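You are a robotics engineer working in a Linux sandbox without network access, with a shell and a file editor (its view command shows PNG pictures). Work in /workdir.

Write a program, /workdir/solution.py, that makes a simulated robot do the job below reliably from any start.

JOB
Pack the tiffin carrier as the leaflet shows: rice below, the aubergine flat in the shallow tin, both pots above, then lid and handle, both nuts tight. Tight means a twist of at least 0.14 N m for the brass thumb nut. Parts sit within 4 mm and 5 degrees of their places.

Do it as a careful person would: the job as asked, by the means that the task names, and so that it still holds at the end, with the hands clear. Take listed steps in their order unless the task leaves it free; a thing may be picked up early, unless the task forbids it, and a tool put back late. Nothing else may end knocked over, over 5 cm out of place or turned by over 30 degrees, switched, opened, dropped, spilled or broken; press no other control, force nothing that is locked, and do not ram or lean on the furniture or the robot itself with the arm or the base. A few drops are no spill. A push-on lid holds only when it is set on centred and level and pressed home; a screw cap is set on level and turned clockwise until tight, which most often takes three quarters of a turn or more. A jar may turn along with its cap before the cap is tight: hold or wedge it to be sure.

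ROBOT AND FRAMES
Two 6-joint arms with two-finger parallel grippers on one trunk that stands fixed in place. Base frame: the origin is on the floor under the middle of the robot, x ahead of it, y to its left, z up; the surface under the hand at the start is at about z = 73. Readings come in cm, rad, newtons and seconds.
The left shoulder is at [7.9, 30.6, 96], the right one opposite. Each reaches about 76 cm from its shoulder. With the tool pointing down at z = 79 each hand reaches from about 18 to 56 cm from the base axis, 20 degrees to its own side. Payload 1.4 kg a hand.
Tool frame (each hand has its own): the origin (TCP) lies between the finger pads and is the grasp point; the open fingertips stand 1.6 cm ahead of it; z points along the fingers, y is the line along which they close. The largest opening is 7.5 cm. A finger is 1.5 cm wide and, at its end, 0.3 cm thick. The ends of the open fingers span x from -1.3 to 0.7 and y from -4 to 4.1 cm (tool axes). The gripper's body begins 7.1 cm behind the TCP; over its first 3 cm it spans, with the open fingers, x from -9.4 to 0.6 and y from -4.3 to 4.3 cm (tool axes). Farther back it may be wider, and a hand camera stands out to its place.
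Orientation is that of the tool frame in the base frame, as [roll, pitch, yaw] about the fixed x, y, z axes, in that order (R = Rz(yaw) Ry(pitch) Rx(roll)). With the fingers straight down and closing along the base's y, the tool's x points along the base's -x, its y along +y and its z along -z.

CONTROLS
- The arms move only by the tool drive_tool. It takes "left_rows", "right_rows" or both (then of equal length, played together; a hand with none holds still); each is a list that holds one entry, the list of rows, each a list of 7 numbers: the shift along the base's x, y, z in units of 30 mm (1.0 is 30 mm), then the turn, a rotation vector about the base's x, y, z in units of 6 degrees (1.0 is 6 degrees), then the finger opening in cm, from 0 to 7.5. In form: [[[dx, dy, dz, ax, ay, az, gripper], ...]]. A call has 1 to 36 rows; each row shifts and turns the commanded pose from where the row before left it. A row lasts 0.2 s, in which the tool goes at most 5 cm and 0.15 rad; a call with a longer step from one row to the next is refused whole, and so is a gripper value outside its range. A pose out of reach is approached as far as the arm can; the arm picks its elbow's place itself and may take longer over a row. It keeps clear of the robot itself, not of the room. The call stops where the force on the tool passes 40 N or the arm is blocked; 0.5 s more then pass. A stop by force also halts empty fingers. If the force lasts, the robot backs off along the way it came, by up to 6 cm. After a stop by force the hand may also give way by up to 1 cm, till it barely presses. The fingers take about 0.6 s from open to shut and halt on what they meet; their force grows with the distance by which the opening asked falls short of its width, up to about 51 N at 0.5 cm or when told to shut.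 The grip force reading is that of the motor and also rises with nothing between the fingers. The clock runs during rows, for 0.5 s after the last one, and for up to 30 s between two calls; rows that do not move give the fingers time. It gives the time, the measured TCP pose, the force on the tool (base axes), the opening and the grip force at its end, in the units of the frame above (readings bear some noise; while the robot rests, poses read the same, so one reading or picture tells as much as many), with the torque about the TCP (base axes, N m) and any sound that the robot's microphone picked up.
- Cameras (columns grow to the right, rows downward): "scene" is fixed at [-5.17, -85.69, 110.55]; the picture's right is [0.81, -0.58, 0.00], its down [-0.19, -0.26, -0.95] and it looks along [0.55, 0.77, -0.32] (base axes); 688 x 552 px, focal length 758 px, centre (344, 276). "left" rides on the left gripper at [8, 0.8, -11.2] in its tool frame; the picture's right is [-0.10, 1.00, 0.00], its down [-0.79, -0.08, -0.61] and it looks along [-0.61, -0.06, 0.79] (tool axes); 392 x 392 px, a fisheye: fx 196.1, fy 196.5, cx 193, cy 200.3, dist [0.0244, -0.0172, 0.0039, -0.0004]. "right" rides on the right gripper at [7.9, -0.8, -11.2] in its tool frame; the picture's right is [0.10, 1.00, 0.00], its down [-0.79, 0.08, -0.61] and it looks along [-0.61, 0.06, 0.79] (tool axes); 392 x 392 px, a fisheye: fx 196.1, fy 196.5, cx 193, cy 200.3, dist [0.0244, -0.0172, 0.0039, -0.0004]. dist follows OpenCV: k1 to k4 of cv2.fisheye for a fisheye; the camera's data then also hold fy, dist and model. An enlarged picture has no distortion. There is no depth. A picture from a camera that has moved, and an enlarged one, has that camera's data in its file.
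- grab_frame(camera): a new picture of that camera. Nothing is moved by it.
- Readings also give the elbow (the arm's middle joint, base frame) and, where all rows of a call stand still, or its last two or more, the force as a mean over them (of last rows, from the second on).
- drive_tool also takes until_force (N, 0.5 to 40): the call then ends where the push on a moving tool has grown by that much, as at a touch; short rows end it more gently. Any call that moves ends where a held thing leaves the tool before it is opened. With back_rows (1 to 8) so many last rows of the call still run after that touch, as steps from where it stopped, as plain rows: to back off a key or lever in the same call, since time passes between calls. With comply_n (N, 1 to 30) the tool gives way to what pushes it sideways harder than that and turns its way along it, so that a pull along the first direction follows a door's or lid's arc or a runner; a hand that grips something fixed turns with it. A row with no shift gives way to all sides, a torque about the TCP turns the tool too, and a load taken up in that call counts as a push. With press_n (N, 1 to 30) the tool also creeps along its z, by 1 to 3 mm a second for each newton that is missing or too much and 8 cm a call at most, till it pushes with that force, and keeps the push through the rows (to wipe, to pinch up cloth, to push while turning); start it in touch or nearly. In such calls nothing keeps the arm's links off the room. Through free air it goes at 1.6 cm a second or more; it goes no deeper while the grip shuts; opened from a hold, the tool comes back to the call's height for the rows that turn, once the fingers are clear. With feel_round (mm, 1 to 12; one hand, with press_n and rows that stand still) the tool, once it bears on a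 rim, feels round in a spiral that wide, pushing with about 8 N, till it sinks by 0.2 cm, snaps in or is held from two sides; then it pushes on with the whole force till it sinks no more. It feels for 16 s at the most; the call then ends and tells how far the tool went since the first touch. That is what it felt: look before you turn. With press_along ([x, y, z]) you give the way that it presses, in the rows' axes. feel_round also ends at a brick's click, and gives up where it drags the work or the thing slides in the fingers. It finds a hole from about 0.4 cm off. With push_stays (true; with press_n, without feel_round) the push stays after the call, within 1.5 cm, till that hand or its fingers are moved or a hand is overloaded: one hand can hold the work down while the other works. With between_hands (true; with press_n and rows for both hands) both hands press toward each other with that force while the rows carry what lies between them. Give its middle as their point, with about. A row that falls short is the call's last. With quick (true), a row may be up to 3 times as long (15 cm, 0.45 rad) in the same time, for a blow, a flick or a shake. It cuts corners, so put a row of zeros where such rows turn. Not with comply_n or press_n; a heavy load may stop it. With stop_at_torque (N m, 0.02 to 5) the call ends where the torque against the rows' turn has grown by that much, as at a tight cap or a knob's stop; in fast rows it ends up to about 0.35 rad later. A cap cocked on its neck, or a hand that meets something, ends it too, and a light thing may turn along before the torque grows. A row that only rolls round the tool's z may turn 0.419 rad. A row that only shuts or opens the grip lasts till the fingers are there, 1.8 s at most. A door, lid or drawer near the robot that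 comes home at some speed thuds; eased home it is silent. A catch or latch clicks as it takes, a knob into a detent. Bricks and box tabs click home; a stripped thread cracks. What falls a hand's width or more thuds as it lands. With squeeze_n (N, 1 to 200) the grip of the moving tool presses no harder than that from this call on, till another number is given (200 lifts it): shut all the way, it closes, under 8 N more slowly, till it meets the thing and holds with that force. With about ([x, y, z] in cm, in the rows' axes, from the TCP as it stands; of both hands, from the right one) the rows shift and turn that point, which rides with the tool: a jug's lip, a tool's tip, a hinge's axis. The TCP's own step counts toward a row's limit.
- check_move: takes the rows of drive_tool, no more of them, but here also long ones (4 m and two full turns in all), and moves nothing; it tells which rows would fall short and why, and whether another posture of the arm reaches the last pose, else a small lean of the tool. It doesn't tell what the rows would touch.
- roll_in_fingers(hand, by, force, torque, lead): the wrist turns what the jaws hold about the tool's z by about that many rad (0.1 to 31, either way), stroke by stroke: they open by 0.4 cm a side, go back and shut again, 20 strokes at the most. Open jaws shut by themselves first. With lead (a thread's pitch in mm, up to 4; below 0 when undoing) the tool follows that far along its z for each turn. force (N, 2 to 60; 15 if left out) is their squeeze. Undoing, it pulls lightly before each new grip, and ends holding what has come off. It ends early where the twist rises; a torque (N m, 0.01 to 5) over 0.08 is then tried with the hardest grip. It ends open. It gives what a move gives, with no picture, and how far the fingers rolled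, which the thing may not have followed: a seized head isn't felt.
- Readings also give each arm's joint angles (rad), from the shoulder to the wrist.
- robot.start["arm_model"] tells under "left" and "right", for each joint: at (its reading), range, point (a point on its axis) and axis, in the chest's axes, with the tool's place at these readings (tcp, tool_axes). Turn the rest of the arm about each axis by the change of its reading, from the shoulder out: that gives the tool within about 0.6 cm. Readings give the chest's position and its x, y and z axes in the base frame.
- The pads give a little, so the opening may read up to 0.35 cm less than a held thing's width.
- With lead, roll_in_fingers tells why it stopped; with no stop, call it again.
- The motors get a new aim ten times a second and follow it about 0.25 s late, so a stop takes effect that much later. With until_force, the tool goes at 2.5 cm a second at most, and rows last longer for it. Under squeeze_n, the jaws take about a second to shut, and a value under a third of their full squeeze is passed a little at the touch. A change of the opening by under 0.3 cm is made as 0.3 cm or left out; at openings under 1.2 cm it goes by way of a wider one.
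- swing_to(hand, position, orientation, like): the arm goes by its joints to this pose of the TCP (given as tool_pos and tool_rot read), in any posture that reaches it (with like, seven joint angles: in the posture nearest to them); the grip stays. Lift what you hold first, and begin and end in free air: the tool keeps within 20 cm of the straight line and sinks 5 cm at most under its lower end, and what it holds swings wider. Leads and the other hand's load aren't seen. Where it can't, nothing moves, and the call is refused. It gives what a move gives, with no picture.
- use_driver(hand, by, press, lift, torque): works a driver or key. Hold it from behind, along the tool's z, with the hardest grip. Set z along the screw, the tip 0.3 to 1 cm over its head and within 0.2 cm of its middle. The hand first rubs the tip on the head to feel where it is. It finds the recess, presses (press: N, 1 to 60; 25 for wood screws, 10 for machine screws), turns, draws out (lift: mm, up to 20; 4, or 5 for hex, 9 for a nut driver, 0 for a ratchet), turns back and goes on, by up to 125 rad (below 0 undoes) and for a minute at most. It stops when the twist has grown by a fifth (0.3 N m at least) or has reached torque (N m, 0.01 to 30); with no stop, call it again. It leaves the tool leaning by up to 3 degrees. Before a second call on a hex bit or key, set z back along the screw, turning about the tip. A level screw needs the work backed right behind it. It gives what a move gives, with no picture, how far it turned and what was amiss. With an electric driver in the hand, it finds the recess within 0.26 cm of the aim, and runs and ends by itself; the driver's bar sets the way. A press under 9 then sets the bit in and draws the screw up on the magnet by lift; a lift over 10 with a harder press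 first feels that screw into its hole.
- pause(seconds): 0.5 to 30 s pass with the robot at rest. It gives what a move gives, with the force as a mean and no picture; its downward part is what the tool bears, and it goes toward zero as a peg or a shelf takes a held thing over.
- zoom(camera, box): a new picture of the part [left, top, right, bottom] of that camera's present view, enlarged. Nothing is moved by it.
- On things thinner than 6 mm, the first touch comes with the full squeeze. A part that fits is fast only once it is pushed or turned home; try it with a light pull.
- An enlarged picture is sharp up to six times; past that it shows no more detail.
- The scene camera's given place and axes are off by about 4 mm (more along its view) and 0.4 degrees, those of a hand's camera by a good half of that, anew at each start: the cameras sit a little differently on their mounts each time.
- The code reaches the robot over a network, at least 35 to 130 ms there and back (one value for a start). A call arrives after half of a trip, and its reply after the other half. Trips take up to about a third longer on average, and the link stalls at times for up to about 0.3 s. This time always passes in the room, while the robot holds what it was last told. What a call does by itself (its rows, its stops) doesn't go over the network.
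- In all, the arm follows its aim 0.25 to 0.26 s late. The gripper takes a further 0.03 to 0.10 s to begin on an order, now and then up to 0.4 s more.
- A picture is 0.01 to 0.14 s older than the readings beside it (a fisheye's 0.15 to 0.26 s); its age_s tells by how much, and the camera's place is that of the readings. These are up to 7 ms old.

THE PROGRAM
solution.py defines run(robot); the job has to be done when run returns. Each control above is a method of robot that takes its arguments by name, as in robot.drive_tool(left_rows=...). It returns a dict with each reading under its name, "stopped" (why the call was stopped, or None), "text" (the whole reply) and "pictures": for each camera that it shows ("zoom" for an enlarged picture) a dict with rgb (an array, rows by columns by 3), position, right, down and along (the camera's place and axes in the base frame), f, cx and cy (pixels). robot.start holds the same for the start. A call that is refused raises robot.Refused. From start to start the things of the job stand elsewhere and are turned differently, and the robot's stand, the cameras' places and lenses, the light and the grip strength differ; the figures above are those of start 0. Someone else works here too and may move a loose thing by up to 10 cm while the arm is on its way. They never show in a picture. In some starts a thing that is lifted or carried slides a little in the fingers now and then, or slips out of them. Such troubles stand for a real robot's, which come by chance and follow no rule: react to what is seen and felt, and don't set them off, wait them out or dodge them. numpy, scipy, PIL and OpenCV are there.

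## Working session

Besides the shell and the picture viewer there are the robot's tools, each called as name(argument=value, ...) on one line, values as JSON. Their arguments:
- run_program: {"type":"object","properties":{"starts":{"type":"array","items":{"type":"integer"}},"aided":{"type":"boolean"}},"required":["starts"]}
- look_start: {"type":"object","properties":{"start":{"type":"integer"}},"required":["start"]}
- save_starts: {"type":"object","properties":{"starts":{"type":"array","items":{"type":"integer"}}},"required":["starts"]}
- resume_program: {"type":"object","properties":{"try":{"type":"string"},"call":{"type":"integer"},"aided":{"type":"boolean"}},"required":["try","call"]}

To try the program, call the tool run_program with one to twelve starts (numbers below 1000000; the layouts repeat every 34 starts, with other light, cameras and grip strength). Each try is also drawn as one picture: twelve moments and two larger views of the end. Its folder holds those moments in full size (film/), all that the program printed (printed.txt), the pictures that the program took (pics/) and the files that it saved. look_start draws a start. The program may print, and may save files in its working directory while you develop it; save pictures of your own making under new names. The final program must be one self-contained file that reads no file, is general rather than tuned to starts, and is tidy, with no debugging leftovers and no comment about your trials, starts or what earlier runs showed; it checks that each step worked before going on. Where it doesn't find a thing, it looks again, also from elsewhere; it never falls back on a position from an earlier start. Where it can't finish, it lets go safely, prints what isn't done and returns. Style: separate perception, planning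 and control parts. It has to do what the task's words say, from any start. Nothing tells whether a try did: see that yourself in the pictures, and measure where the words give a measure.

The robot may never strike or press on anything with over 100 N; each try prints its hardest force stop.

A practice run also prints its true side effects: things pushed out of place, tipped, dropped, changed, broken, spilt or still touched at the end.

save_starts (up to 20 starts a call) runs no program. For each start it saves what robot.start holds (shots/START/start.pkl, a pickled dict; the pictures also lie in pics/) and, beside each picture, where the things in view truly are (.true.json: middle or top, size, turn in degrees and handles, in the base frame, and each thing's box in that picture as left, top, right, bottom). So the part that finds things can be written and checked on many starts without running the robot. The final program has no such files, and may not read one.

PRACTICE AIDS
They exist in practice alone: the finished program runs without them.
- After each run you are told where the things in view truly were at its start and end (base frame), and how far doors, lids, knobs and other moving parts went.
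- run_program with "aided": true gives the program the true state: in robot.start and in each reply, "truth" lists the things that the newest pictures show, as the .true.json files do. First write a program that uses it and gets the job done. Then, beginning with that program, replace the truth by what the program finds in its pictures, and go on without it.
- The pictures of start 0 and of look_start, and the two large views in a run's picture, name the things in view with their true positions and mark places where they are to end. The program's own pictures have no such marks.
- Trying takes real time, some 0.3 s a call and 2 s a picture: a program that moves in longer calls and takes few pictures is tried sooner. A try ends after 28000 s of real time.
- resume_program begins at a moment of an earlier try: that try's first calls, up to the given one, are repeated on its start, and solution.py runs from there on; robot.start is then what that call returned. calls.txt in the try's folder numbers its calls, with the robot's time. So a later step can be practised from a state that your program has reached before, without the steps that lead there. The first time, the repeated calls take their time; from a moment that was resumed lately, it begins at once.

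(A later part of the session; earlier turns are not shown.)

```bash
cd /workdir; cat src/34_eye.py src/40_kinematics.py src/42_grips.py
```

```text
# =============================================================================
# Perception: finding and following the things with a hand's camera
# =============================================================================

CELL = 0.3  # cm per cell of a view from above


def from_above(view, camera, layers, xs, ys, height):
    """A picture's layers laid on a level plane, and which cells the picture shows."""
    grid = np.dstack([*np.meshgrid(xs, ys), np.full((len(ys), len(xs)), height)])
    pixels, shown = view.project(carry(inverse(camera), grid))
    return sample(layers, pixels), shown


def gathered(layer, points, weights):
    """For each cell, the weighted mean of a layer at some points around it."""
    cells = np.round(points[:, :2] / CELL).astype(int)
    half = abs(cells).max()
    kernel = np.zeros((2 * half + 1, 2 * half + 1), np.float32)
    np.add.at(kernel, (half + cells[:, 1], half + cells[:, 0]), weights / len(points))
    return cv2.filter2D(layer, -1, kernel, borderType=cv2.BORDER_CONSTANT)


def sightings(view, camera, shape, floor, xs, ys):
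    """Places where a picture seems to show a shape upright, as (score, pose)."""
    level = shape.face[0, 2]
    layers = np.dstack([view.paint(shape.paint), view.tones(None)])
    layers, shown = from_above(view, camera, layers, xs, ys, floor + level)
    strength, facing = gradients(np.ascontiguousarray(layers[..., 1:]))
    strength = shown * ramp(strength, FAINT_EDGE, 2 * CLEAR_EDGE)
    cosine, sine, paint = strength * np.cos(2 * facing), strength * np.sin(2 * facing), shown * layers[..., 0]
    points, tangents, _ = shape.outline(1000 * EZ)
    keep = abs(points[:, 2] - level) < 0.5
    across = np.arctan2(tangents[keep, 0], -tangents[keep, 1])
    yaws = np.arange(0, np.pi, 5 * DEG) if shape.symmetry else [0.0]
    scores = []
    for yaw in yaws:
        turn = rot(EZ * yaw).T
        scores.append(gathered(cosine, points[keep] @ turn, np.cos(2 * (across + yaw)))
                      + gathered(sine, points[keep] @ turn, np.sin(2 * (across + yaw)))
                      + (0.5 if shape.paint in COLOURED else 0.2) * gathered(paint, shape.face @ turn, 1.0))
    best, found = np.max(scores, axis=0), []
    for _ in range(6):
        row, column = np.unravel_index(best.argmax(), best.shape)
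        if best[row, column] > 0.42:
            yaw = yaws[np.argmax([score[row, column] for score in scores])]
            found.append((best[row, column], upright(xs[column], ys[row], floor, yaw)))
        cv2.circle(best, (int(column), int(row)), int(max(shape.radius, 2.2) / CELL), 0, -1)
    return found


class Eye:
    """The camera of one hand. All that it sees goes into the estimate."""

    def __init__(self, robot, estimate, hand):
        self.robot, self.estimate, self.hand = robot, estimate, hand
        self.gains = np.ones(3)
        self.view = View(robot.start['pictures'][hand.side])
        hand.mount = inverse(hand.reading) @ self.view.reading
        self.camera = estimate.add('camera')
        estimate.put(self.camera, hand.mount, spread_of(0.2, 0.2, 0.3, 0.3), hand)

    def develop(self, picture):
        view = View(picture, self.gains)
        self.estimate.hand_moved(self.hand, view.reading @ inverse(self.hand.mount))
        return view

    def snap(self):
        side = self.hand.side
        self.view = self.develop(self.robot.grab_frame(camera=side)['pictures'][side])
        return self.view

    def close_up(self, centre, radius):
        """An enlarged picture of the ball about a point."""
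        towards = carry(inverse(self.camera.pose), centre)
        rim = unit(carry(pose(towards, tipping(towards)), ring(radius, 0, 16)))
        wanted = rim[:, :2] / rim[:, 2:].clip(0.5)
        low, high = wanted.min(0), wanted.max(0)
        pixel, half = self.view.project(np.r_[(low + high) / 2, 1])[0], 30.0
        # The enlarged picture is flat, and spans the corners of the box that is asked for.
        for _ in range(12):
            corners = self.view.rays(pixel + half * np.array(list(itertools.product(ENDS, ENDS))))
            corners = corners[:, :2] / corners[:, 2:].clip(0.2)
            scale = half / np.ptp(corners, axis=0).max()
            pixel = pixel + scale * (low + high - corners.min(0) - corners.max(0)) / 2
            half = max(33.0, (half + scale * (high - low).max()) / 2)
        half = min(half, self.view.size.min() / 2)
        pixel = pixel.clip(half, self.view.size - half)
        area = np.r_[pixel - half, pixel + half].round().astype(int).tolist()
        return self.develop(self.robot.zoom(camera=self.hand.side, box=area)['pictures']['zoom'])

    def fit(self, view, shape, place, spread, item=None):
        return Fit(view, shape, inverse(self.camera.pose) @ place, spread,
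                   self.estimate.screens(self.camera, shape, place, item))

    def track(self, view, item):
        """Fits a thing or the hand where it is expected, and takes in a good fit."""
        fit = self.fit(view, item.shape, item.pose, self.estimate.spread(item, self.camera), item)
        if fit.good:
            self.estimate.absorb(self.camera, item, fit)
        return fit

    def look(self):
        """Takes a picture and follows what is large enough in it; gives the fits by thing."""
        view = self.snap()
        sizes = {body: body.shape.extent / np.linalg.norm(body.centre - self.camera.pose[:3, 3])
                 for body in self.estimate.things}
        return {body: self.track(view, body) for body in sorted(sizes, key=sizes.get, reverse=True)
                if sizes[body] > 0.07}

    def examine(self, body):
        return self.track(self.close_up(body.centre, body.shape.extent + 1.5), body)

    def find_board(self):
        """Places the board on the green of the last picture."""
        xs, ys = np.arange(0.0, 100), np.arange(-80.0, 80)
        green, shown = from_above(self.view, self.camera.pose, self.view.paint('board'), xs, ys, BOARD_Z)
        cover = cv2.boxFilter(shown * (green - 0.3), -1, (2 * BOARD_HALF).astype(int).tolist())
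        row, column = np.unravel_index(cover.argmax(), cover.shape)
        board = self.estimate.board
        self.estimate.put(board, upright(xs[column], ys[row], TABLE_Z), spread_of(2.5, 0.02, 0.02, 3))
        board.known = self.track(self.view, board).good

    def calibrate(self):
        """Learns the camera's colour cast from the board and its mount from the fingers."""
        green = self.view.smooth[self.view.paint('green') > 0.5]
        if len(green) > 2000:
            self.gains *= BOARD_COLOUR / np.median(green / green[:, 1:2], axis=0)
        self.track(self.view, self.hand)

    def sight_line(self, shape, place):
        return carry(place, shape.face[0] * EZ) - self.camera.pose[:3, 3]

    def recognise(self, view, shape, place):
        """Fits of a shape near a sighting, as (merit, fit, whether it stands flat)."""
        ray = self.sight_line(shape, place)
        face, ray = self.camera.pose[:3, 3] + ray, ray / ray[2]
        shift = adjoint(inverse(place) @ self.camera.pose)
        doubt = np.diag(shift @ self.estimate.spread(self.camera) @ shift.T)

        def attempt(guess, across, tilt, up):
            spread = shape.spread(across, 0.1, np.hypot(tilt, doubt[3:5].max() ** 0.5 / DEG), 3)
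            along = ray @ guess[:3, :3]
            spread[:3, :3] += (up ** 2 + doubt[2]) * np.outer(along, along)
            return self.fit(view, shape, guess, spread)

        found, sure = [], False
        for height in np.unique(self.estimate.floor(face + disc(2.5, 0))):
            flat = pose(place[:3, 3] + ray * (height - place[2, 3]), place[:3, :3])
            under = self.estimate.floor(carry(flat, ring(0.4 * shape.radius, 0, 8)))
            if under.max() == height and (shape is not PLATTER or under.min() > TABLE_Z):
                fit = attempt(flat, 0.4, 0.5, 0.1)
                found.append((fit.merit + 0.05, fit, True))
                sure |= under.min() > TABLE_Z and under.min() == height and fit.quality > 0.6
        if shape.paint in COLOURED and not sure:
            for axis in [EZ, *ring(0.5, 0.87, 6), *(ring(1, 0, 8) if shape is NUT else ())]:
                leaning = pose(face - axis * shape.height * (0.5 if shape is NUT else 1), tipping(axis))
                fit = attempt(leaning, 0.35, 11, 0.8)
                found.append((fit.merit - 0.04 * (1 - axis[2]), fit, False))
        return found

    def discover(self):
        """Searches the last picture for the things whose places are not known."""
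        estimate = self.estimate
        xs, ys = (np.arange(middle - half - 14, middle + half + 14, CELL)
                  for middle, half in zip(estimate.board.pose[:2, 3], BOARD_HALF))
        ys = ys[abs(ys - self.camera.pose[1, 3]) < 40]
        leads = [(score, shape, place) for shape in dict.fromkeys(body.shape for body in estimate.missing)
                 for score, place in sightings(self.view, self.camera.pose, shape, BOARD_Z, xs, ys)]
        leads = [lead[1:] for lead in sorted(leads, key=lambda lead: -lead[0] - 0.03 * lead[1].radius)]

        def aside(one, other):
            return np.linalg.norm(np.cross(self.sight_line(*one), unit(self.sight_line(*other))))

        for lead in leads:
            shape, place = lead
            wanted = {body.shape: body for body in estimate.missing}
            if shape not in wanted or shape is not PLATTER and any(
                    aside(lead, (body.shape, body.pose)) < body.shape.face[:, 1].max() + 0.5
                    for body in estimate.things if body.shape not in (BOARD, PLATTER)):
                continue
            rough = self.fit(self.view, shape, place, shape.spread(0.4, 0.6, 2, 3))
            if rough.share < 0.7 or rough.merit < (0.6 if shape.paint in COLOURED else 0.7):
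                continue
            close = self.close_up(carry(place, shape.middle), shape.extent + 1.5)
            found = [result for rival in leads
                     if rival[0] in wanted and aside(lead, rival) < 1.5 and rival[0].radius > 0.7 * shape.radius
                     for result in self.recognise(close, *rival)]
            _, fit, flat = max(found, key=lambda result: result[0], default=(0, None, False))
            if fit and fit.convincing:
                spread = fit.shape.spread(2, 0.02, 0.05, 5) if flat else fit.shape.spread(1, 1, 11, 0)
                estimate.put(wanted[fit.shape], self.camera.pose @ (fit.guess if flat else fit.pose), spread)
                estimate.absorb(self.camera, wanted[fit.shape], fit)


# =============================================================================
# Planning: reach
# =============================================================================

DOWN = np.diag([-1.0, 1.0, -1.0])
SIDES = {'left': 1, 'right': -1}
JOINTS = [0, 1, 3, 4, 5, 6]


def hand_pose(position, yaw=0.0, lean=0.0):
    """Fingers down; yaw turns the hand, lean tips the fingers away from the camera."""
    return pose(position, rot(EZ * yaw) @ DOWN @ rot(-EY * lean))


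class Linkage:
    """The joints of one arm, solved in closed form from the tool's pose."""

    def __init__(self, model, chest):
        points = np.array(model['point'])[JOINTS] + chest
        axes = np.array(model['axis'])[JOINTS]
        tool = pose(np.add(model['tcp'], chest), np.array(model['tool_axes']).T)
        wrist = points[5] + axes[5] * ((points[4] - points[5]) @ axes[5])
        self.base = np.r_[points[0, :2], points[1, 2]]
        self.links = np.linalg.norm(np.diff([self.base, *points[1:4], wrist], axis=0), axis=1)
        self.wrist = carry(inverse(tool), wrist)
        angles, own_axes, _ = self.solve(tool)
        sign = np.sign((own_axes * axes).sum(1))[:, None]
        travel = np.array(model['range'])[JOINTS] - np.array(model['at'])[JOINTS, None]
        self.limits = np.sort(angles[:, None] + sign * travel)
        self.limits[2, 0] = max(self.limits[2, 0], 0.35)  # keeps the elbow bent

    def solve(self, tool):
        """Angle, axis and a point of each joint, for one pose or many."""
        offset, upper, fore, last = self.links
        x, z = tool[..., :3, 0], tool[..., :3, 2]
        wrist = tool[..., :3, 3] + tool[..., :3, :3] @ self.wrist
        out = unit((wrist - self.base) * [1, 1, 0])
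        pitch = np.cross(EZ, out)
        link = unit(z - pitch * (z * pitch).sum(-1, keepdims=True))
        swivel = np.cross(pitch, link)
        shoulder, knuckle = self.base + offset * out, wrist - last * link
        ahead, up = ((knuckle - shoulder) * out).sum(-1), (knuckle - shoulder)[..., 2]
        cosine = (ahead ** 2 + up ** 2 - upper ** 2 - fore ** 2) / (2 * upper * fore)
        bend = np.arccos(np.clip(cosine, -1, 1))
        lift = np.arctan2(ahead, up) - np.arctan2(fore * np.sin(bend), upper + fore * np.cos(bend))
        slope = np.arctan2((link * out).sum(-1), link[..., 2]) % (2 * np.pi)
        elbow = shoulder + upper * (out * np.sin(lift)[..., None] + EZ * np.cos(lift)[..., None])
        angles = [np.arctan2(out[..., 1], out[..., 0]), lift, bend, slope - lift - bend,
                  np.arctan2((np.cross(link, z) * swivel).sum(-1), (link * z).sum(-1)),
                  np.arctan2((np.cross(swivel, x) * z).sum(-1), (swivel * x).sum(-1))]
        return (np.stack(angles, -1),
                np.stack([EZ + 0 * z, pitch, pitch, pitch, swivel, z], -2),
                np.stack([self.base + 0 * z, shoulder, elbow, knuckle, wrist, wrist], -2))


# =============================================================================
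# Planning: grips, and the room that a hand needs
# =============================================================================

OPEN = 7.5
ROOMY = 2.0  # more clearance than this is of no further use
LEANS = np.radians([0, 11, -11, 22, -22, 33, -30])


class Grips:
    """The ways to hold a shape, as tool poses in its frame.

    `poses[turn, kind]` runs over the turns that leave the shape looking the
    same. Each of `spots` is (pose, cost) of the top of what the fingers pinch;
    they go `depth` below it.
    """

    def __init__(self, shape, width, squeeze, depth, spots, offset=0.2):
        self.width, self.squeeze, self.depth = width, squeeze, depth
        self.before, self.after = min(width + 2.0, OPEN), width + 0.7
        tip, *corners, _ = FINGER[0]
        kinds, costs = [], []
        for (spot, cost), lean in itertools.product(spots, LEANS):
            tool = hand_pose((0, 0, 0), 0, lean) @ pose((offset, 0, depth / 2 - tip))
            lowest = carry(tool, [(x, 0, tip) for x in corners])[:, 2].min()
            kinds.append(spot @ raised(tool, -depth - lowest))
            costs.append(cost + 3 * lean ** 2)
        turns = np.linspace(0, 2 * np.pi, shape.symmetry or 24, endpoint=False)
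        self.poses = np.array([turned(yaw) for yaw in turns])[:, None] @ np.array(kinds)
        self.costs = np.array(costs)


def on_top(height):
    return [(pose(EZ * height), 0.0)]


def wall_grips(tin, depth):
    wall = pose((0, (TIN_RADIUS + TIN_BORE) / 2, tin.height))
    return Grips(tin, 0.25, 200, depth,
                 [(turned(aside) @ wall @ turned(flip), 1.5 * abs(aside))
                  for aside in np.radians([0, 12, -12, 26, -26, 45, -45, 62, -62]) for flip in (0, np.pi)], 0.4)


GRIPS = {
    FRAME: Grips(FRAME, 0.6, 200, 4.0, [(at_rod(1, ROD_HEIGHT) @ turned(yaw), 0.0)
                                        for yaw in np.arange(0, 2 * np.pi, 20 * DEG)], 0.6),
    RICE_TIN: wall_grips(RICE_TIN, 1.4),
    SHALLOW_TIN: wall_grips(SHALLOW_TIN, 2.0),
    DEEP_TIN: wall_grips(DEEP_TIN, 2.2),
    ROUND: Grips(ROUND, 4.75, 3.5, 1.35, on_top(1.7)),
    DAL_POT: Grips(DAL_POT, 5.6, 15, 1.9, on_top(3.37)),
    CHUTNEY_POT: Grips(CHUTNEY_POT, 5.6, 15, 1.9, on_top(3.37)),
    LID: Grips(LID, 2.6, 25, 1.3, on_top(2.43)),
    BAR: Grips(BAR, 1.5, 30, 2.0, on_top(4.95)),
    NUT: Grips(NUT, 2.5, 20, 1.15, on_top(1.6), 0.0),
}


@cache
def hand_balls(opening):
    """Centres in the tool's frame and radii of balls that fill the gripper.

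    They grow with the distance from the fingertips, as the doubt about them does.
    """
    sections = np.array(FINGER[::-1]).T
    balls = []
    for z in (1.42, 1.0, 0.55, 0.1, -0.4, -0.9, -1.5, -2.2, -3.0, -3.9, -4.8, -5.8):
        back, front, thick = (np.interp(z, sections[0], values) for values in sections[1:])
        balls += [(x, end * (opening + thick) / 2, z, thick / 2) for end in ENDS
                  for x in np.linspace(back + thick / 2, front - thick / 2, 3 if z > -1 else 5)]
    balls += [(x, y, -7.7, 1.1) for x in np.linspace(-8.3, -0.5, 5) for y in np.linspace(-3.4, 3.4, 4)]
    balls += [(-4.4, 0, z, 3.2) for z in (-11, -14, -17, -20)]
    balls += [(x, 0, -12.8, 0.7) for x in (0.5, 2.5, 4.5, 6.5)] + [(8.8, 0, -12.5, 2.3)]
    balls = np.array(balls)
    return balls[:, :3], balls[:, 3] + 0.03 * np.linalg.norm(balls[:, [0, 2]] - (0, 1.5), axis=1)


def arm_balls(hand, tools, opening):
    """Centres and radii of balls that fill a hand and its wrist at some tool poses."""
    centres, radii = hand_balls(round(opening, 1))
    _, axes, points = hand.linkage.solve(tools)
    wrist = np.stack([points[..., 4, :] - 4.5 * axes[..., 4, :], points[..., 3, :]], -2)
    centres = centres @ np.swapaxes(tools[..., :3, :3], -1, -2) + tools[..., None, :3, 3]
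    return np.concatenate([centres, wrist], -2), np.r_[radii, 4.2, 4.5]


def clearance(centres, radii, shape, place):
    """How far each set of balls stays from a shape at some place."""
    points = carry(inverse(place), centres)
    radii = np.broadcast_to(radii, points.shape[:-1])
    gaps = np.full(radii.shape, ROOMY)
    near = ((np.hypot(points[..., 0], points[..., 1]) < shape.radius + radii + ROOMY)
            & (points[..., 2] < shape.height + radii + ROOMY))
    if near.any():
        gaps[near] = np.minimum(shape.distance(points[near]) - radii[near], ROOMY)
    return gaps.min(-1)


def tightness(room, least, scale):
    """A cost that grows as some room runs out."""
    return np.where(room > least, scale / np.maximum(room, least), np.inf)


def reach_costs(hand, tools):
    return tightness(hand.room(tools), 0.05, 0.15)


def clearance_costs(hand, tools, rise, opening, obstacles):
    column = raised(tools[..., None, :, :], np.linspace(0, rise, 1 + int(rise / 4)))
    balls = arm_balls(hand, column, opening)
    return sum(tightness(clearance(*balls, *obstacle).min(-1), 0.06, 0.35) - 0.35 / ROOMY
               for obstacle in obstacles)


def descent_costs(hand, tools, rise, opening, obstacles):
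    """The cost of coming straight down by `rise` to each of some tool poses."""
    costs = np.maximum(reach_costs(hand, tools), reach_costs(hand, raised(tools, rise)))
    within = np.isfinite(costs)
    costs[within] += clearance_costs(hand, tools[within], rise, opening, obstacles)
    return costs
```

```bash
cd /workdir; cat src/44_plan.py src/50_arm.py
```

```text
# =============================================================================
# Planning: who takes a thing how, where it goes, and by which way
# =============================================================================

APPROACH = 4.5  # height from which a hand comes down on a loose thing
OVER_RODS = ROD_HEIGHT + 1.2
DETOUR = 4.0  # cost of setting a thing down on the way
STROKE = 7  # steps of 15 degrees through which a hand turns a nut
ON_BOARD = ((*-BOARD_HALF, BOARD_HEIGHT), BOARD_HALF)  # corners in the board's frame
BESIDE_BOARD = ((-18, -54, 0), (18, -39.5))

Move = namedtuple('Move', 'cost hand grip goal')
NO_MOVE = Move(np.inf, None, None, None)


def cheapest(moves):
    return min(moves, key=lambda move: move.cost, default=NO_MOVE)


def with_stroke(costs):
    """For each grip on a nut, the worst cost on a clockwise stroke from there."""
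    return np.max([np.roll(costs, step, -2) for step in range(STROKE + 1)], axis=0) + 1e3 * abs(LEANS)


def heading(hand, tool):
    """A hand's yaw, counted without the jump at half a turn."""
    out = hand.linkage.solve(tool)[0][0]
    return out + wrap(np.arctan2(-tool[0, 1], tool[1, 1]) - out)


def leg(hand, start, end):
    """Poses along a straight line."""
    swing = heading(hand, end) - heading(hand, start)
    unswung = pose(end[:3, 3], rot(-EZ * swing) @ end[:3, :3])
    distance, angle = gap(start, unswung)
    path = []
    for share in np.linspace(0, 1, 2 + int(max(distance / 1.5, (abs(swing) + angle) / 0.12))):
        step = between(start, unswung, share)
        path.append(pose(step[:3, 3], rot(EZ * swing * share) @ step[:3, :3]))


def drawn_in(hand, tool):
    """A pose, brought toward the shoulder if that puts it in easy reach."""
    inward = unit((hand.linkage.base - tool[:3, 3]) * (1, 1, 0))
    options = np.array([pose(inward * way) @ tool for way in (0, 2, 4, -3, 7, -6, 10, 14, 18)])
    return options[np.minimum(hand.room(options), 0.1).argmax()]


def elbow_room(shape, spots, others):
    """Seen from above, how far a shape at each of some spots is from some other placed shapes."""
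    def cells(points):
        return np.round((points[..., :2] + (0, 90)) / CELL).astype(np.int32).clip(0, 599)

    free = np.ones((600, 600), np.uint8)
    for other, place in others:
        cv2.fillConvexPoly(free, cv2.convexHull(cells(carry(place, other.skin()))), 0)
    room = CELL * cv2.distanceTransform(free, cv2.DIST_L2, 5).clip(max=99)
    points = np.vstack([np.unique((shape.skin() * (2, 2, 0)).round(), axis=0) / 2, shape.face, shape.middle])
    under = cells(np.swapaxes(spots @ np.c_[points, np.ones(len(points))].T, 1, 2))
    return room[under[..., 1], under[..., 0]].min(1)


class Planner:
    """Weighs reach and clearance on what the estimate holds; it moves nothing."""

    def __init__(self, estimate, carrier):
        self.estimate, self.carrier = estimate, carrier
        self.rests = {hand: hand_pose((27, 30 * SIDES[hand.side], 100)) for hand in estimate.hands}

    def obstacles(self, hand=None, without=()):
        """What a hand has to keep clear of while the other one rests."""
        found = [(body.shape, body.pose) for body in self.estimate.things
                 if body not in without and body.parent is None]
        found += [(hand_shape(OPEN), rest) for other, rest in self.rests.items() if hand not in (other, None)]
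        if self.estimate.board.known:
            found.append((FURNITURE, self.estimate.board.pose))
        return found + [(STAND, np.eye(4))]

    def pick_costs(self, hand, body, place=None, without=()):
        """The cost of each grip on a thing where it is, or would be."""
        place, grips = body.pose if place is None else place, GRIPS[body.shape]
        tools = place @ grips.poses
        cameras = (raised(tools, APPROACH) @ hand.mount)[..., :3, 3]
        blind = STAND.hides(place[:3, 3], cameras.reshape(-1, 3), 1.0).reshape(tools.shape[:2])
        obstacles = self.obstacles(hand, [body, *without]) + [(body.shape, place)]
        return descent_costs(hand, tools, APPROACH, grips.before, obstacles) + grips.costs + 2 * blind

    def packing(self, hand, body, goal, place=None):
        """A hand's best way to take a thing straight to its place in the carrier."""
        grips = GRIPS[body.shape]
        costs = descent_costs(hand, self.carrier.pose @ goal @ grips.poses, OVER_RODS - goal[2, 3],
                              grips.after, self.obstacles(hand, [body]))
        return self.paired(hand, grips, self.pick_costs(hand, body, place),
                           with_stroke(costs) if body.shape is NUT else costs, goal)

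    @staticmethod
    def paired(hand, grips, taking, leaving, goal):
        """The grip that suits both ends; the thing may arrive turned by its symmetry."""
        total = taking.min(0) + leaving.min(0)
        kind = total.argmin()
        first, last = (grips.poses[costs[:, kind].argmin(), kind] for costs in (taking, leaving))
        return Move(total[kind], hand, first, goal @ last @ inverse(first))

    def spots(self, shape, step, areas):
        """Poses in which a shape stands wholly on one of some level areas."""
        found = []
        for (low, high), turn in itertools.product(areas, range(6 if shape.symmetry else 1)):
            half = carry(turned(turn * np.pi / 6), shape.face).max(0) + 1.0
            xs, ys = (np.arange(low[k] + half[k], high[k] - half[k], step) for k in (0, 1))
            found += [upright(x, y, low[2], turn * np.pi / 6) for x in xs for y in ys]
        return self.estimate.board.pose @ np.array(found)

    def setting_down(self, hand, body, spots, taking):
        grips, obstacles = GRIPS[body.shape], self.obstacles(hand, [body])
        return [self.paired(hand, grips, taking,
                            descent_costs(hand, spot @ grips.poses, APPROACH, grips.after, obstacles), spot)
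                for spot in spots]

    def parking_spots(self, body, kept_free=None):
        """Some free spots on the board, in easy reach first."""
        spots = self.spots(body.shape, 1.5, [ON_BOARD, BESIDE_BOARD])
        low = [(other.shape, other.pose) for other in self.estimate.things if other not in (body, self.estimate.board)]
        tall = [(FRAME, self.carrier.pose if kept_free is None else kept_free)] if body is not self.carrier else []
        room = np.minimum(elbow_room(body.shape, spots, low), elbow_room(body.shape, spots, tall) - 1.5)
        far = np.sort([apart(spots, pose(hand.linkage.base)) for hand in self.estimate.hands], axis=0)
        costs = (tightness(room, 0.8, 4.0) + (far[0] - 38).clip(0) / 3 + (far[1] - 40).clip(0, 15) / 4
                 + (24 + body.shape.radius - spots[:, 0, 3]).clip(0) / 3)
        chosen = []
        for _ in range(14 if body.shape.symmetry else 7):
            if np.isfinite(costs.min()):
                chosen.append(spots[costs.argmin()])
                costs[(apart(spots, chosen[-1]) < 7) & (abs(spots[:, :3, 0] @ chosen[-1][:3, 0]) > 0.8)] = np.inf
        return chosen

    def parking(self, body, goal, kept_free=None):
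        """The best way to set a thing down where it can be packed from; the cost is that of both moves."""
        spots, moves = self.parking_spots(body, kept_free), []
        for hand in self.estimate.hands:
            taking = self.pick_costs(hand, body)
            if np.isfinite(taking.min()):
                moves += self.setting_down(hand, body, spots, taking)
        best = NO_MOVE
        for move in sorted(moves, key=lambda move: move.cost):
            if move.cost + 1.5 < best.cost:
                onward = min(self.packing(hand, body, goal, move.goal).cost if kept_free is None
                             else self.pick_costs(hand, body, move.goal).min() for hand in self.estimate.hands)
                best = cheapest([best, move._replace(cost=move.cost + onward)])
        return best

    def refuge(self, hand, body):
        """Where a hand can set down what it holds, as it holds it."""
        turns = np.array([turned(yaw) for yaw in np.arange(12) * np.pi / 6])
        spots = (np.array(self.parking_spots(body))[:, None] @ turns).reshape(-1, 4, 4)
        costs = descent_costs(hand, spots @ inverse(body.local), APPROACH, GRIPS[body.shape].after, self.obstacles(hand))
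        return spots[costs.argmin()]

    def site_costs(self, sites, body, goal, stack):
        """For each site of the frame: the cost of packing a part, and how much the frame is in its way."""
        grips, frame, rise = GRIPS[body.shape], self.carrier.pose, OVER_RODS - goal[2, 3]
        packing, taken = np.full(len(sites), 50.0), []
        for hand in self.estimate.hands:
            taking = self.pick_costs(hand, body, without=[self.carrier])
            leaving = clearance_costs(hand, frame @ goal @ grips.poses, 0, grips.after, [(stack, frame)])
            usable = leaving + grips.costs < 4
            leaving = np.where(usable, leaving, np.inf) + np.zeros((len(sites), 1, 1))
            leaving[:, usable] += [reach_costs(hand, raised(site @ goal, rise) @ grips.poses[usable]) for site in sites]
            leaving = (with_stroke(leaving) if body.shape is NUT else leaving).min(1)
            packing = np.minimum(packing, (leaving + np.minimum(taking.min(0), grips.costs + DETOUR + 1)).min(1))
            taken += [(cost, hand, grip) for cost, grip in zip(taking.ravel(), grips.poses.reshape(-1, 4, 4))]
        hindrance = np.full(len(sites), np.inf)
        taken.sort(key=lambda option: option[0])
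        for cost, hand, grip in taken[:12]:
            centres, radii = arm_balls(hand, body.pose @ grip, grips.before)
            centres = (centres - sites[:, None, :3, 3]) @ sites[:, :3, :3]
            if np.isfinite(cost):
                hindrance = np.minimum(hindrance, cost - taken[0][0] - 0.5
                                       + tightness(clearance(centres, radii + 0.7, PACKED, np.eye(4)), 0.1, 1.0))
        return packing, hindrance + tightness(elbow_room(FRAME, sites, [(body.shape, body.pose)]), 1.4, 2.0)

    def site(self, parts):
        """Where the frame is best packed, unless that is where it stands, and what is in the way there."""
        spots = self.spots(FRAME, 2.5, [ON_BOARD])
        spots = spots[(spots[:, 0, 3] > 30) & (spots[:, 0, 3] < 45) & (abs(spots[:, 1, 3]) < 15)]
        sites = np.array([self.carrier.pose, *spots])
        costs, stack, in_way = np.r_[0, np.full(len(spots), DETOUR)], FRAME, {}
        for body, goal in parts:
            packing, hindrance = self.site_costs(sites, body, goal, stack)
            costs += packing + hindrance.clip(max=DETOUR + 1)
            in_way[body] = hindrance > DETOUR + 1
            stack = stack.joined(body.shape, goal)
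        choice = costs.argmin()
        return (sites[choice], [body for body in in_way if in_way[body][choice]]) if choice else (None, [])

    def route(self, hand, end):
        """The shortest clear way to a pose: up, across and down."""
        start, load, obstacles = hand.pose, self.estimate.load(hand), self.obstacles(hand)
        skin = carry(load.local, load.shape.skin()) if load else np.zeros((0, 3))

        def gaps(path):
            centres, radii = arm_balls(hand, path, hand.opening)
            centres = np.hstack([centres, skin @ np.swapaxes(path[:, :3, :3], 1, 2) + path[:, None, :3, 3]])
            return np.array([clearance(centres, np.pad(radii, (0, len(skin))), *other) for other in obstacles])

        at_ends = gaps(np.array([start, end])).T[..., None].clip(max=0.5) - 0.2
        least_room = min(0.03, hand.room(start) - 0.02, hand.room(end) - 0.02)

        def risk(path):
            # Near its ends, a way need not be much clearer than they are.
            wanted = np.minimum(*(clear + 0.3 * apart(path, place) + 2 * abs(path - place)[:, :3, :3].max((1, 2))
                                  for clear, place in zip(at_ends, (start, end)))).clip(max=1.6)
            return 60 * (wanted - gaps(path)).max().clip(0) + 2000 * (least_room - hand.room(path)).max().clip(0)

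        def length(path):
            return np.linalg.norm(np.diff(path[:, :3, 3], axis=0), axis=1).sum()

        def climbs(place):
            legs = [leg(hand, place, drawn_in(hand, raised(place, rise)) if rise else place)
                    for rise in (0, 2.5, 5, 8, 12, 16, 21) if place[2, 3] + rise < 104 or not rise]
            return [(length(path) + risk(path), path) for path in legs]

        options = []
        for (up_cost, up), (down_cost, down) in itertools.product(climbs(start), climbs(end)):
            across = leg(hand, up[-1], down[-1])
            side = unit(np.cross(EZ, (down[-1] - up[-1])[:3, 3]))
            for bend in (0, 7, -7):
                bent = across.copy()
                bent[:, :3, 3] += bend * np.outer(np.sin(np.linspace(0, np.pi, len(bent))), side)
                options.append((up_cost + down_cost + length(bent), up, bent, down[::-1]))
        best_cost, best = np.inf, None
        for cost, up, across, down in sorted(options, key=lambda option: option[0]):
            if cost < best_cost and (total := cost + risk(across)) < best_cost:
                best_cost, best = total, np.vstack([up, across, down])
        return best if best_cost < length(best) + 80 else None

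    def lookouts(self, hand, target, distance, least_y=4):
        """Poses high over the table from which a hand's camera sees a point, the best first."""
        tools = np.array([hand_pose((x, y * SIDES[hand.side], 99.5), yaw * DEG, lean * DEG)
                          for x in range(22, 53, 6) for y in range(least_y, 50, 6)
                          for yaw in range(-90, 91, 30) for lean in (-15, 0, 15, 32)])
        cameras = tools @ hand.mount
        seen = (np.linalg.inv(tools) @ np.r_[target, 1])[:, :3]
        sight = seen - hand.mount[:3, 3]
        costs = (tightness(hand.room(tools), 0.12, 0.1) + ((np.linalg.norm(sight, axis=1) - distance) / 8) ** 2
                 + 8 * (1 - unit(sight) @ unit(EZ - 0.25 * EX))
                 + 5 * hand_shape(OPEN).hides(hand.mount[:3, 3], seen, 1.5)
                 + 5 * STAND.hides(target, cameras[:, :3, 3], 1.5))
        order = np.argsort(costs)[:150]
        tools, costs = tools[order], costs[order]
        costs += 10 * clearance_costs(hand, tools, 0, OPEN, self.obstacles(hand))
        found = []
        for _ in range(3):
            if np.isfinite(costs.min()):
                found.append(tools[costs.argmin()])
                costs[apart(tools @ hand.mount, found[-1] @ hand.mount) < 14] = np.inf
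        return found

    def watch(self, site):
        """Lets each resting hand look at the tops of the rods from the side."""
        for hand, rest in self.rests.items():
            self.rests[hand] = [*self.lookouts(hand, site[:3, 3] + EZ * ROD_HEIGHT, 40, 29), rest][0]


# =============================================================================
# Control: one arm
# =============================================================================

FAST, CAREFUL, SLOW = 3.2, 2.2, 0.7  # cm a row
TURN_LENGTH = 25.0  # cm of travel that take as long as a turn of one rad
STILL = np.zeros(6)


class Setback(Exception):
    """A step did not work out."""


class Arm:
    """Drives one hand through true poses."""

    def __init__(self, robot, estimate, side):
        self.robot, self.estimate, self.side = robot, estimate, side
        self.hand = estimate.add_hand(side, Linkage(robot.start['arm_model'][side], robot.start['chest position']))
        self.opening = OPEN
        self.note(robot.start)
        self.eye = Eye(robot, estimate, self.hand)

    def note(self, reply):
        self.hand.opening = reply[f'{self.side}_grip_width']
        turn = Rotation.from_euler('xyz', reply[f'{self.side}_tool_rot']).as_matrix()
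        self.estimate.hand_moved(self.hand, pose(reply[f'{self.side}_tool_pos'], turn))
        return reply.get('stopped')

    def play(self, steps, **options):
        """Sends steps, each a shift and a rotation vector; tells why they were stopped, if they were."""
        rows = [np.r_[step[:3] / 3, step[3:] / (6 * DEG), self.opening].round(5).tolist() for step in steps]
        for first in range(0, len(rows), 36):
            reply = self.robot.drive_tool(**{f'{self.side}_rows': [rows[first:first + 36]]}, **options)
            if self.note(reply):
                return reply['stopped']
        return None

    def steps_along(self, path, speed):
        """Steps from the present reading through some true poses, gentle at both ends."""
        path = [self.hand.pose, *path]
        ways = np.cumsum([0] + [1e-6 + max(np.multiply(gap(*pair), (1, TURN_LENGTH))) for pair in zip(path, path[1:])])
        count = int(ways[-1] / speed) + (2 if ways[-1] > speed else 1)
        paces = np.minimum(np.arange(count) + 1, count - np.arange(count)).clip(max=2)
        places = np.interp(np.cumsum(paces) / paces.sum() * ways[-1], ways, np.arange(len(path)) - 1e-9)
        readings = [self.hand.reading] + [
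            self.hand.reading_for(between(*path[int(place):int(place) + 2], place % 1)) for place in places]
        return [np.r_[(new - old)[:3, 3], rotvec(new[:3, :3] @ old[:3, :3].T)]
                for old, new in zip(readings, readings[1:])]

    def follow(self, path, speed, rest=1):
        if stopped := self.play(self.steps_along(path, speed) + [STILL] * rest):
            raise Setback(stopped)

    def miss(self, target, points):
        """How far some points of the tool are from their aim; height counts less."""
        return np.linalg.norm((carry(target, points) - carry(self.hand.pose, points)) * (1, 1, 0.4), axis=1).max()

    def settle(self, target, tolerance, points=2 * np.eye(3), tries=7):
        """Nudges the soft arm until it has got to a pose."""
        for _ in range(tries):
            if self.miss(target, points) < tolerance:
                break
            self.follow([target], SLOW if self.miss(target, points) < 1 else CAREFUL)
        return self.miss(target, points)

    def grip(self, opening, squeeze=200):
        if opening != self.opening:
            self.opening = opening
            self.play([STILL] * 2, squeeze_n=squeeze)
```

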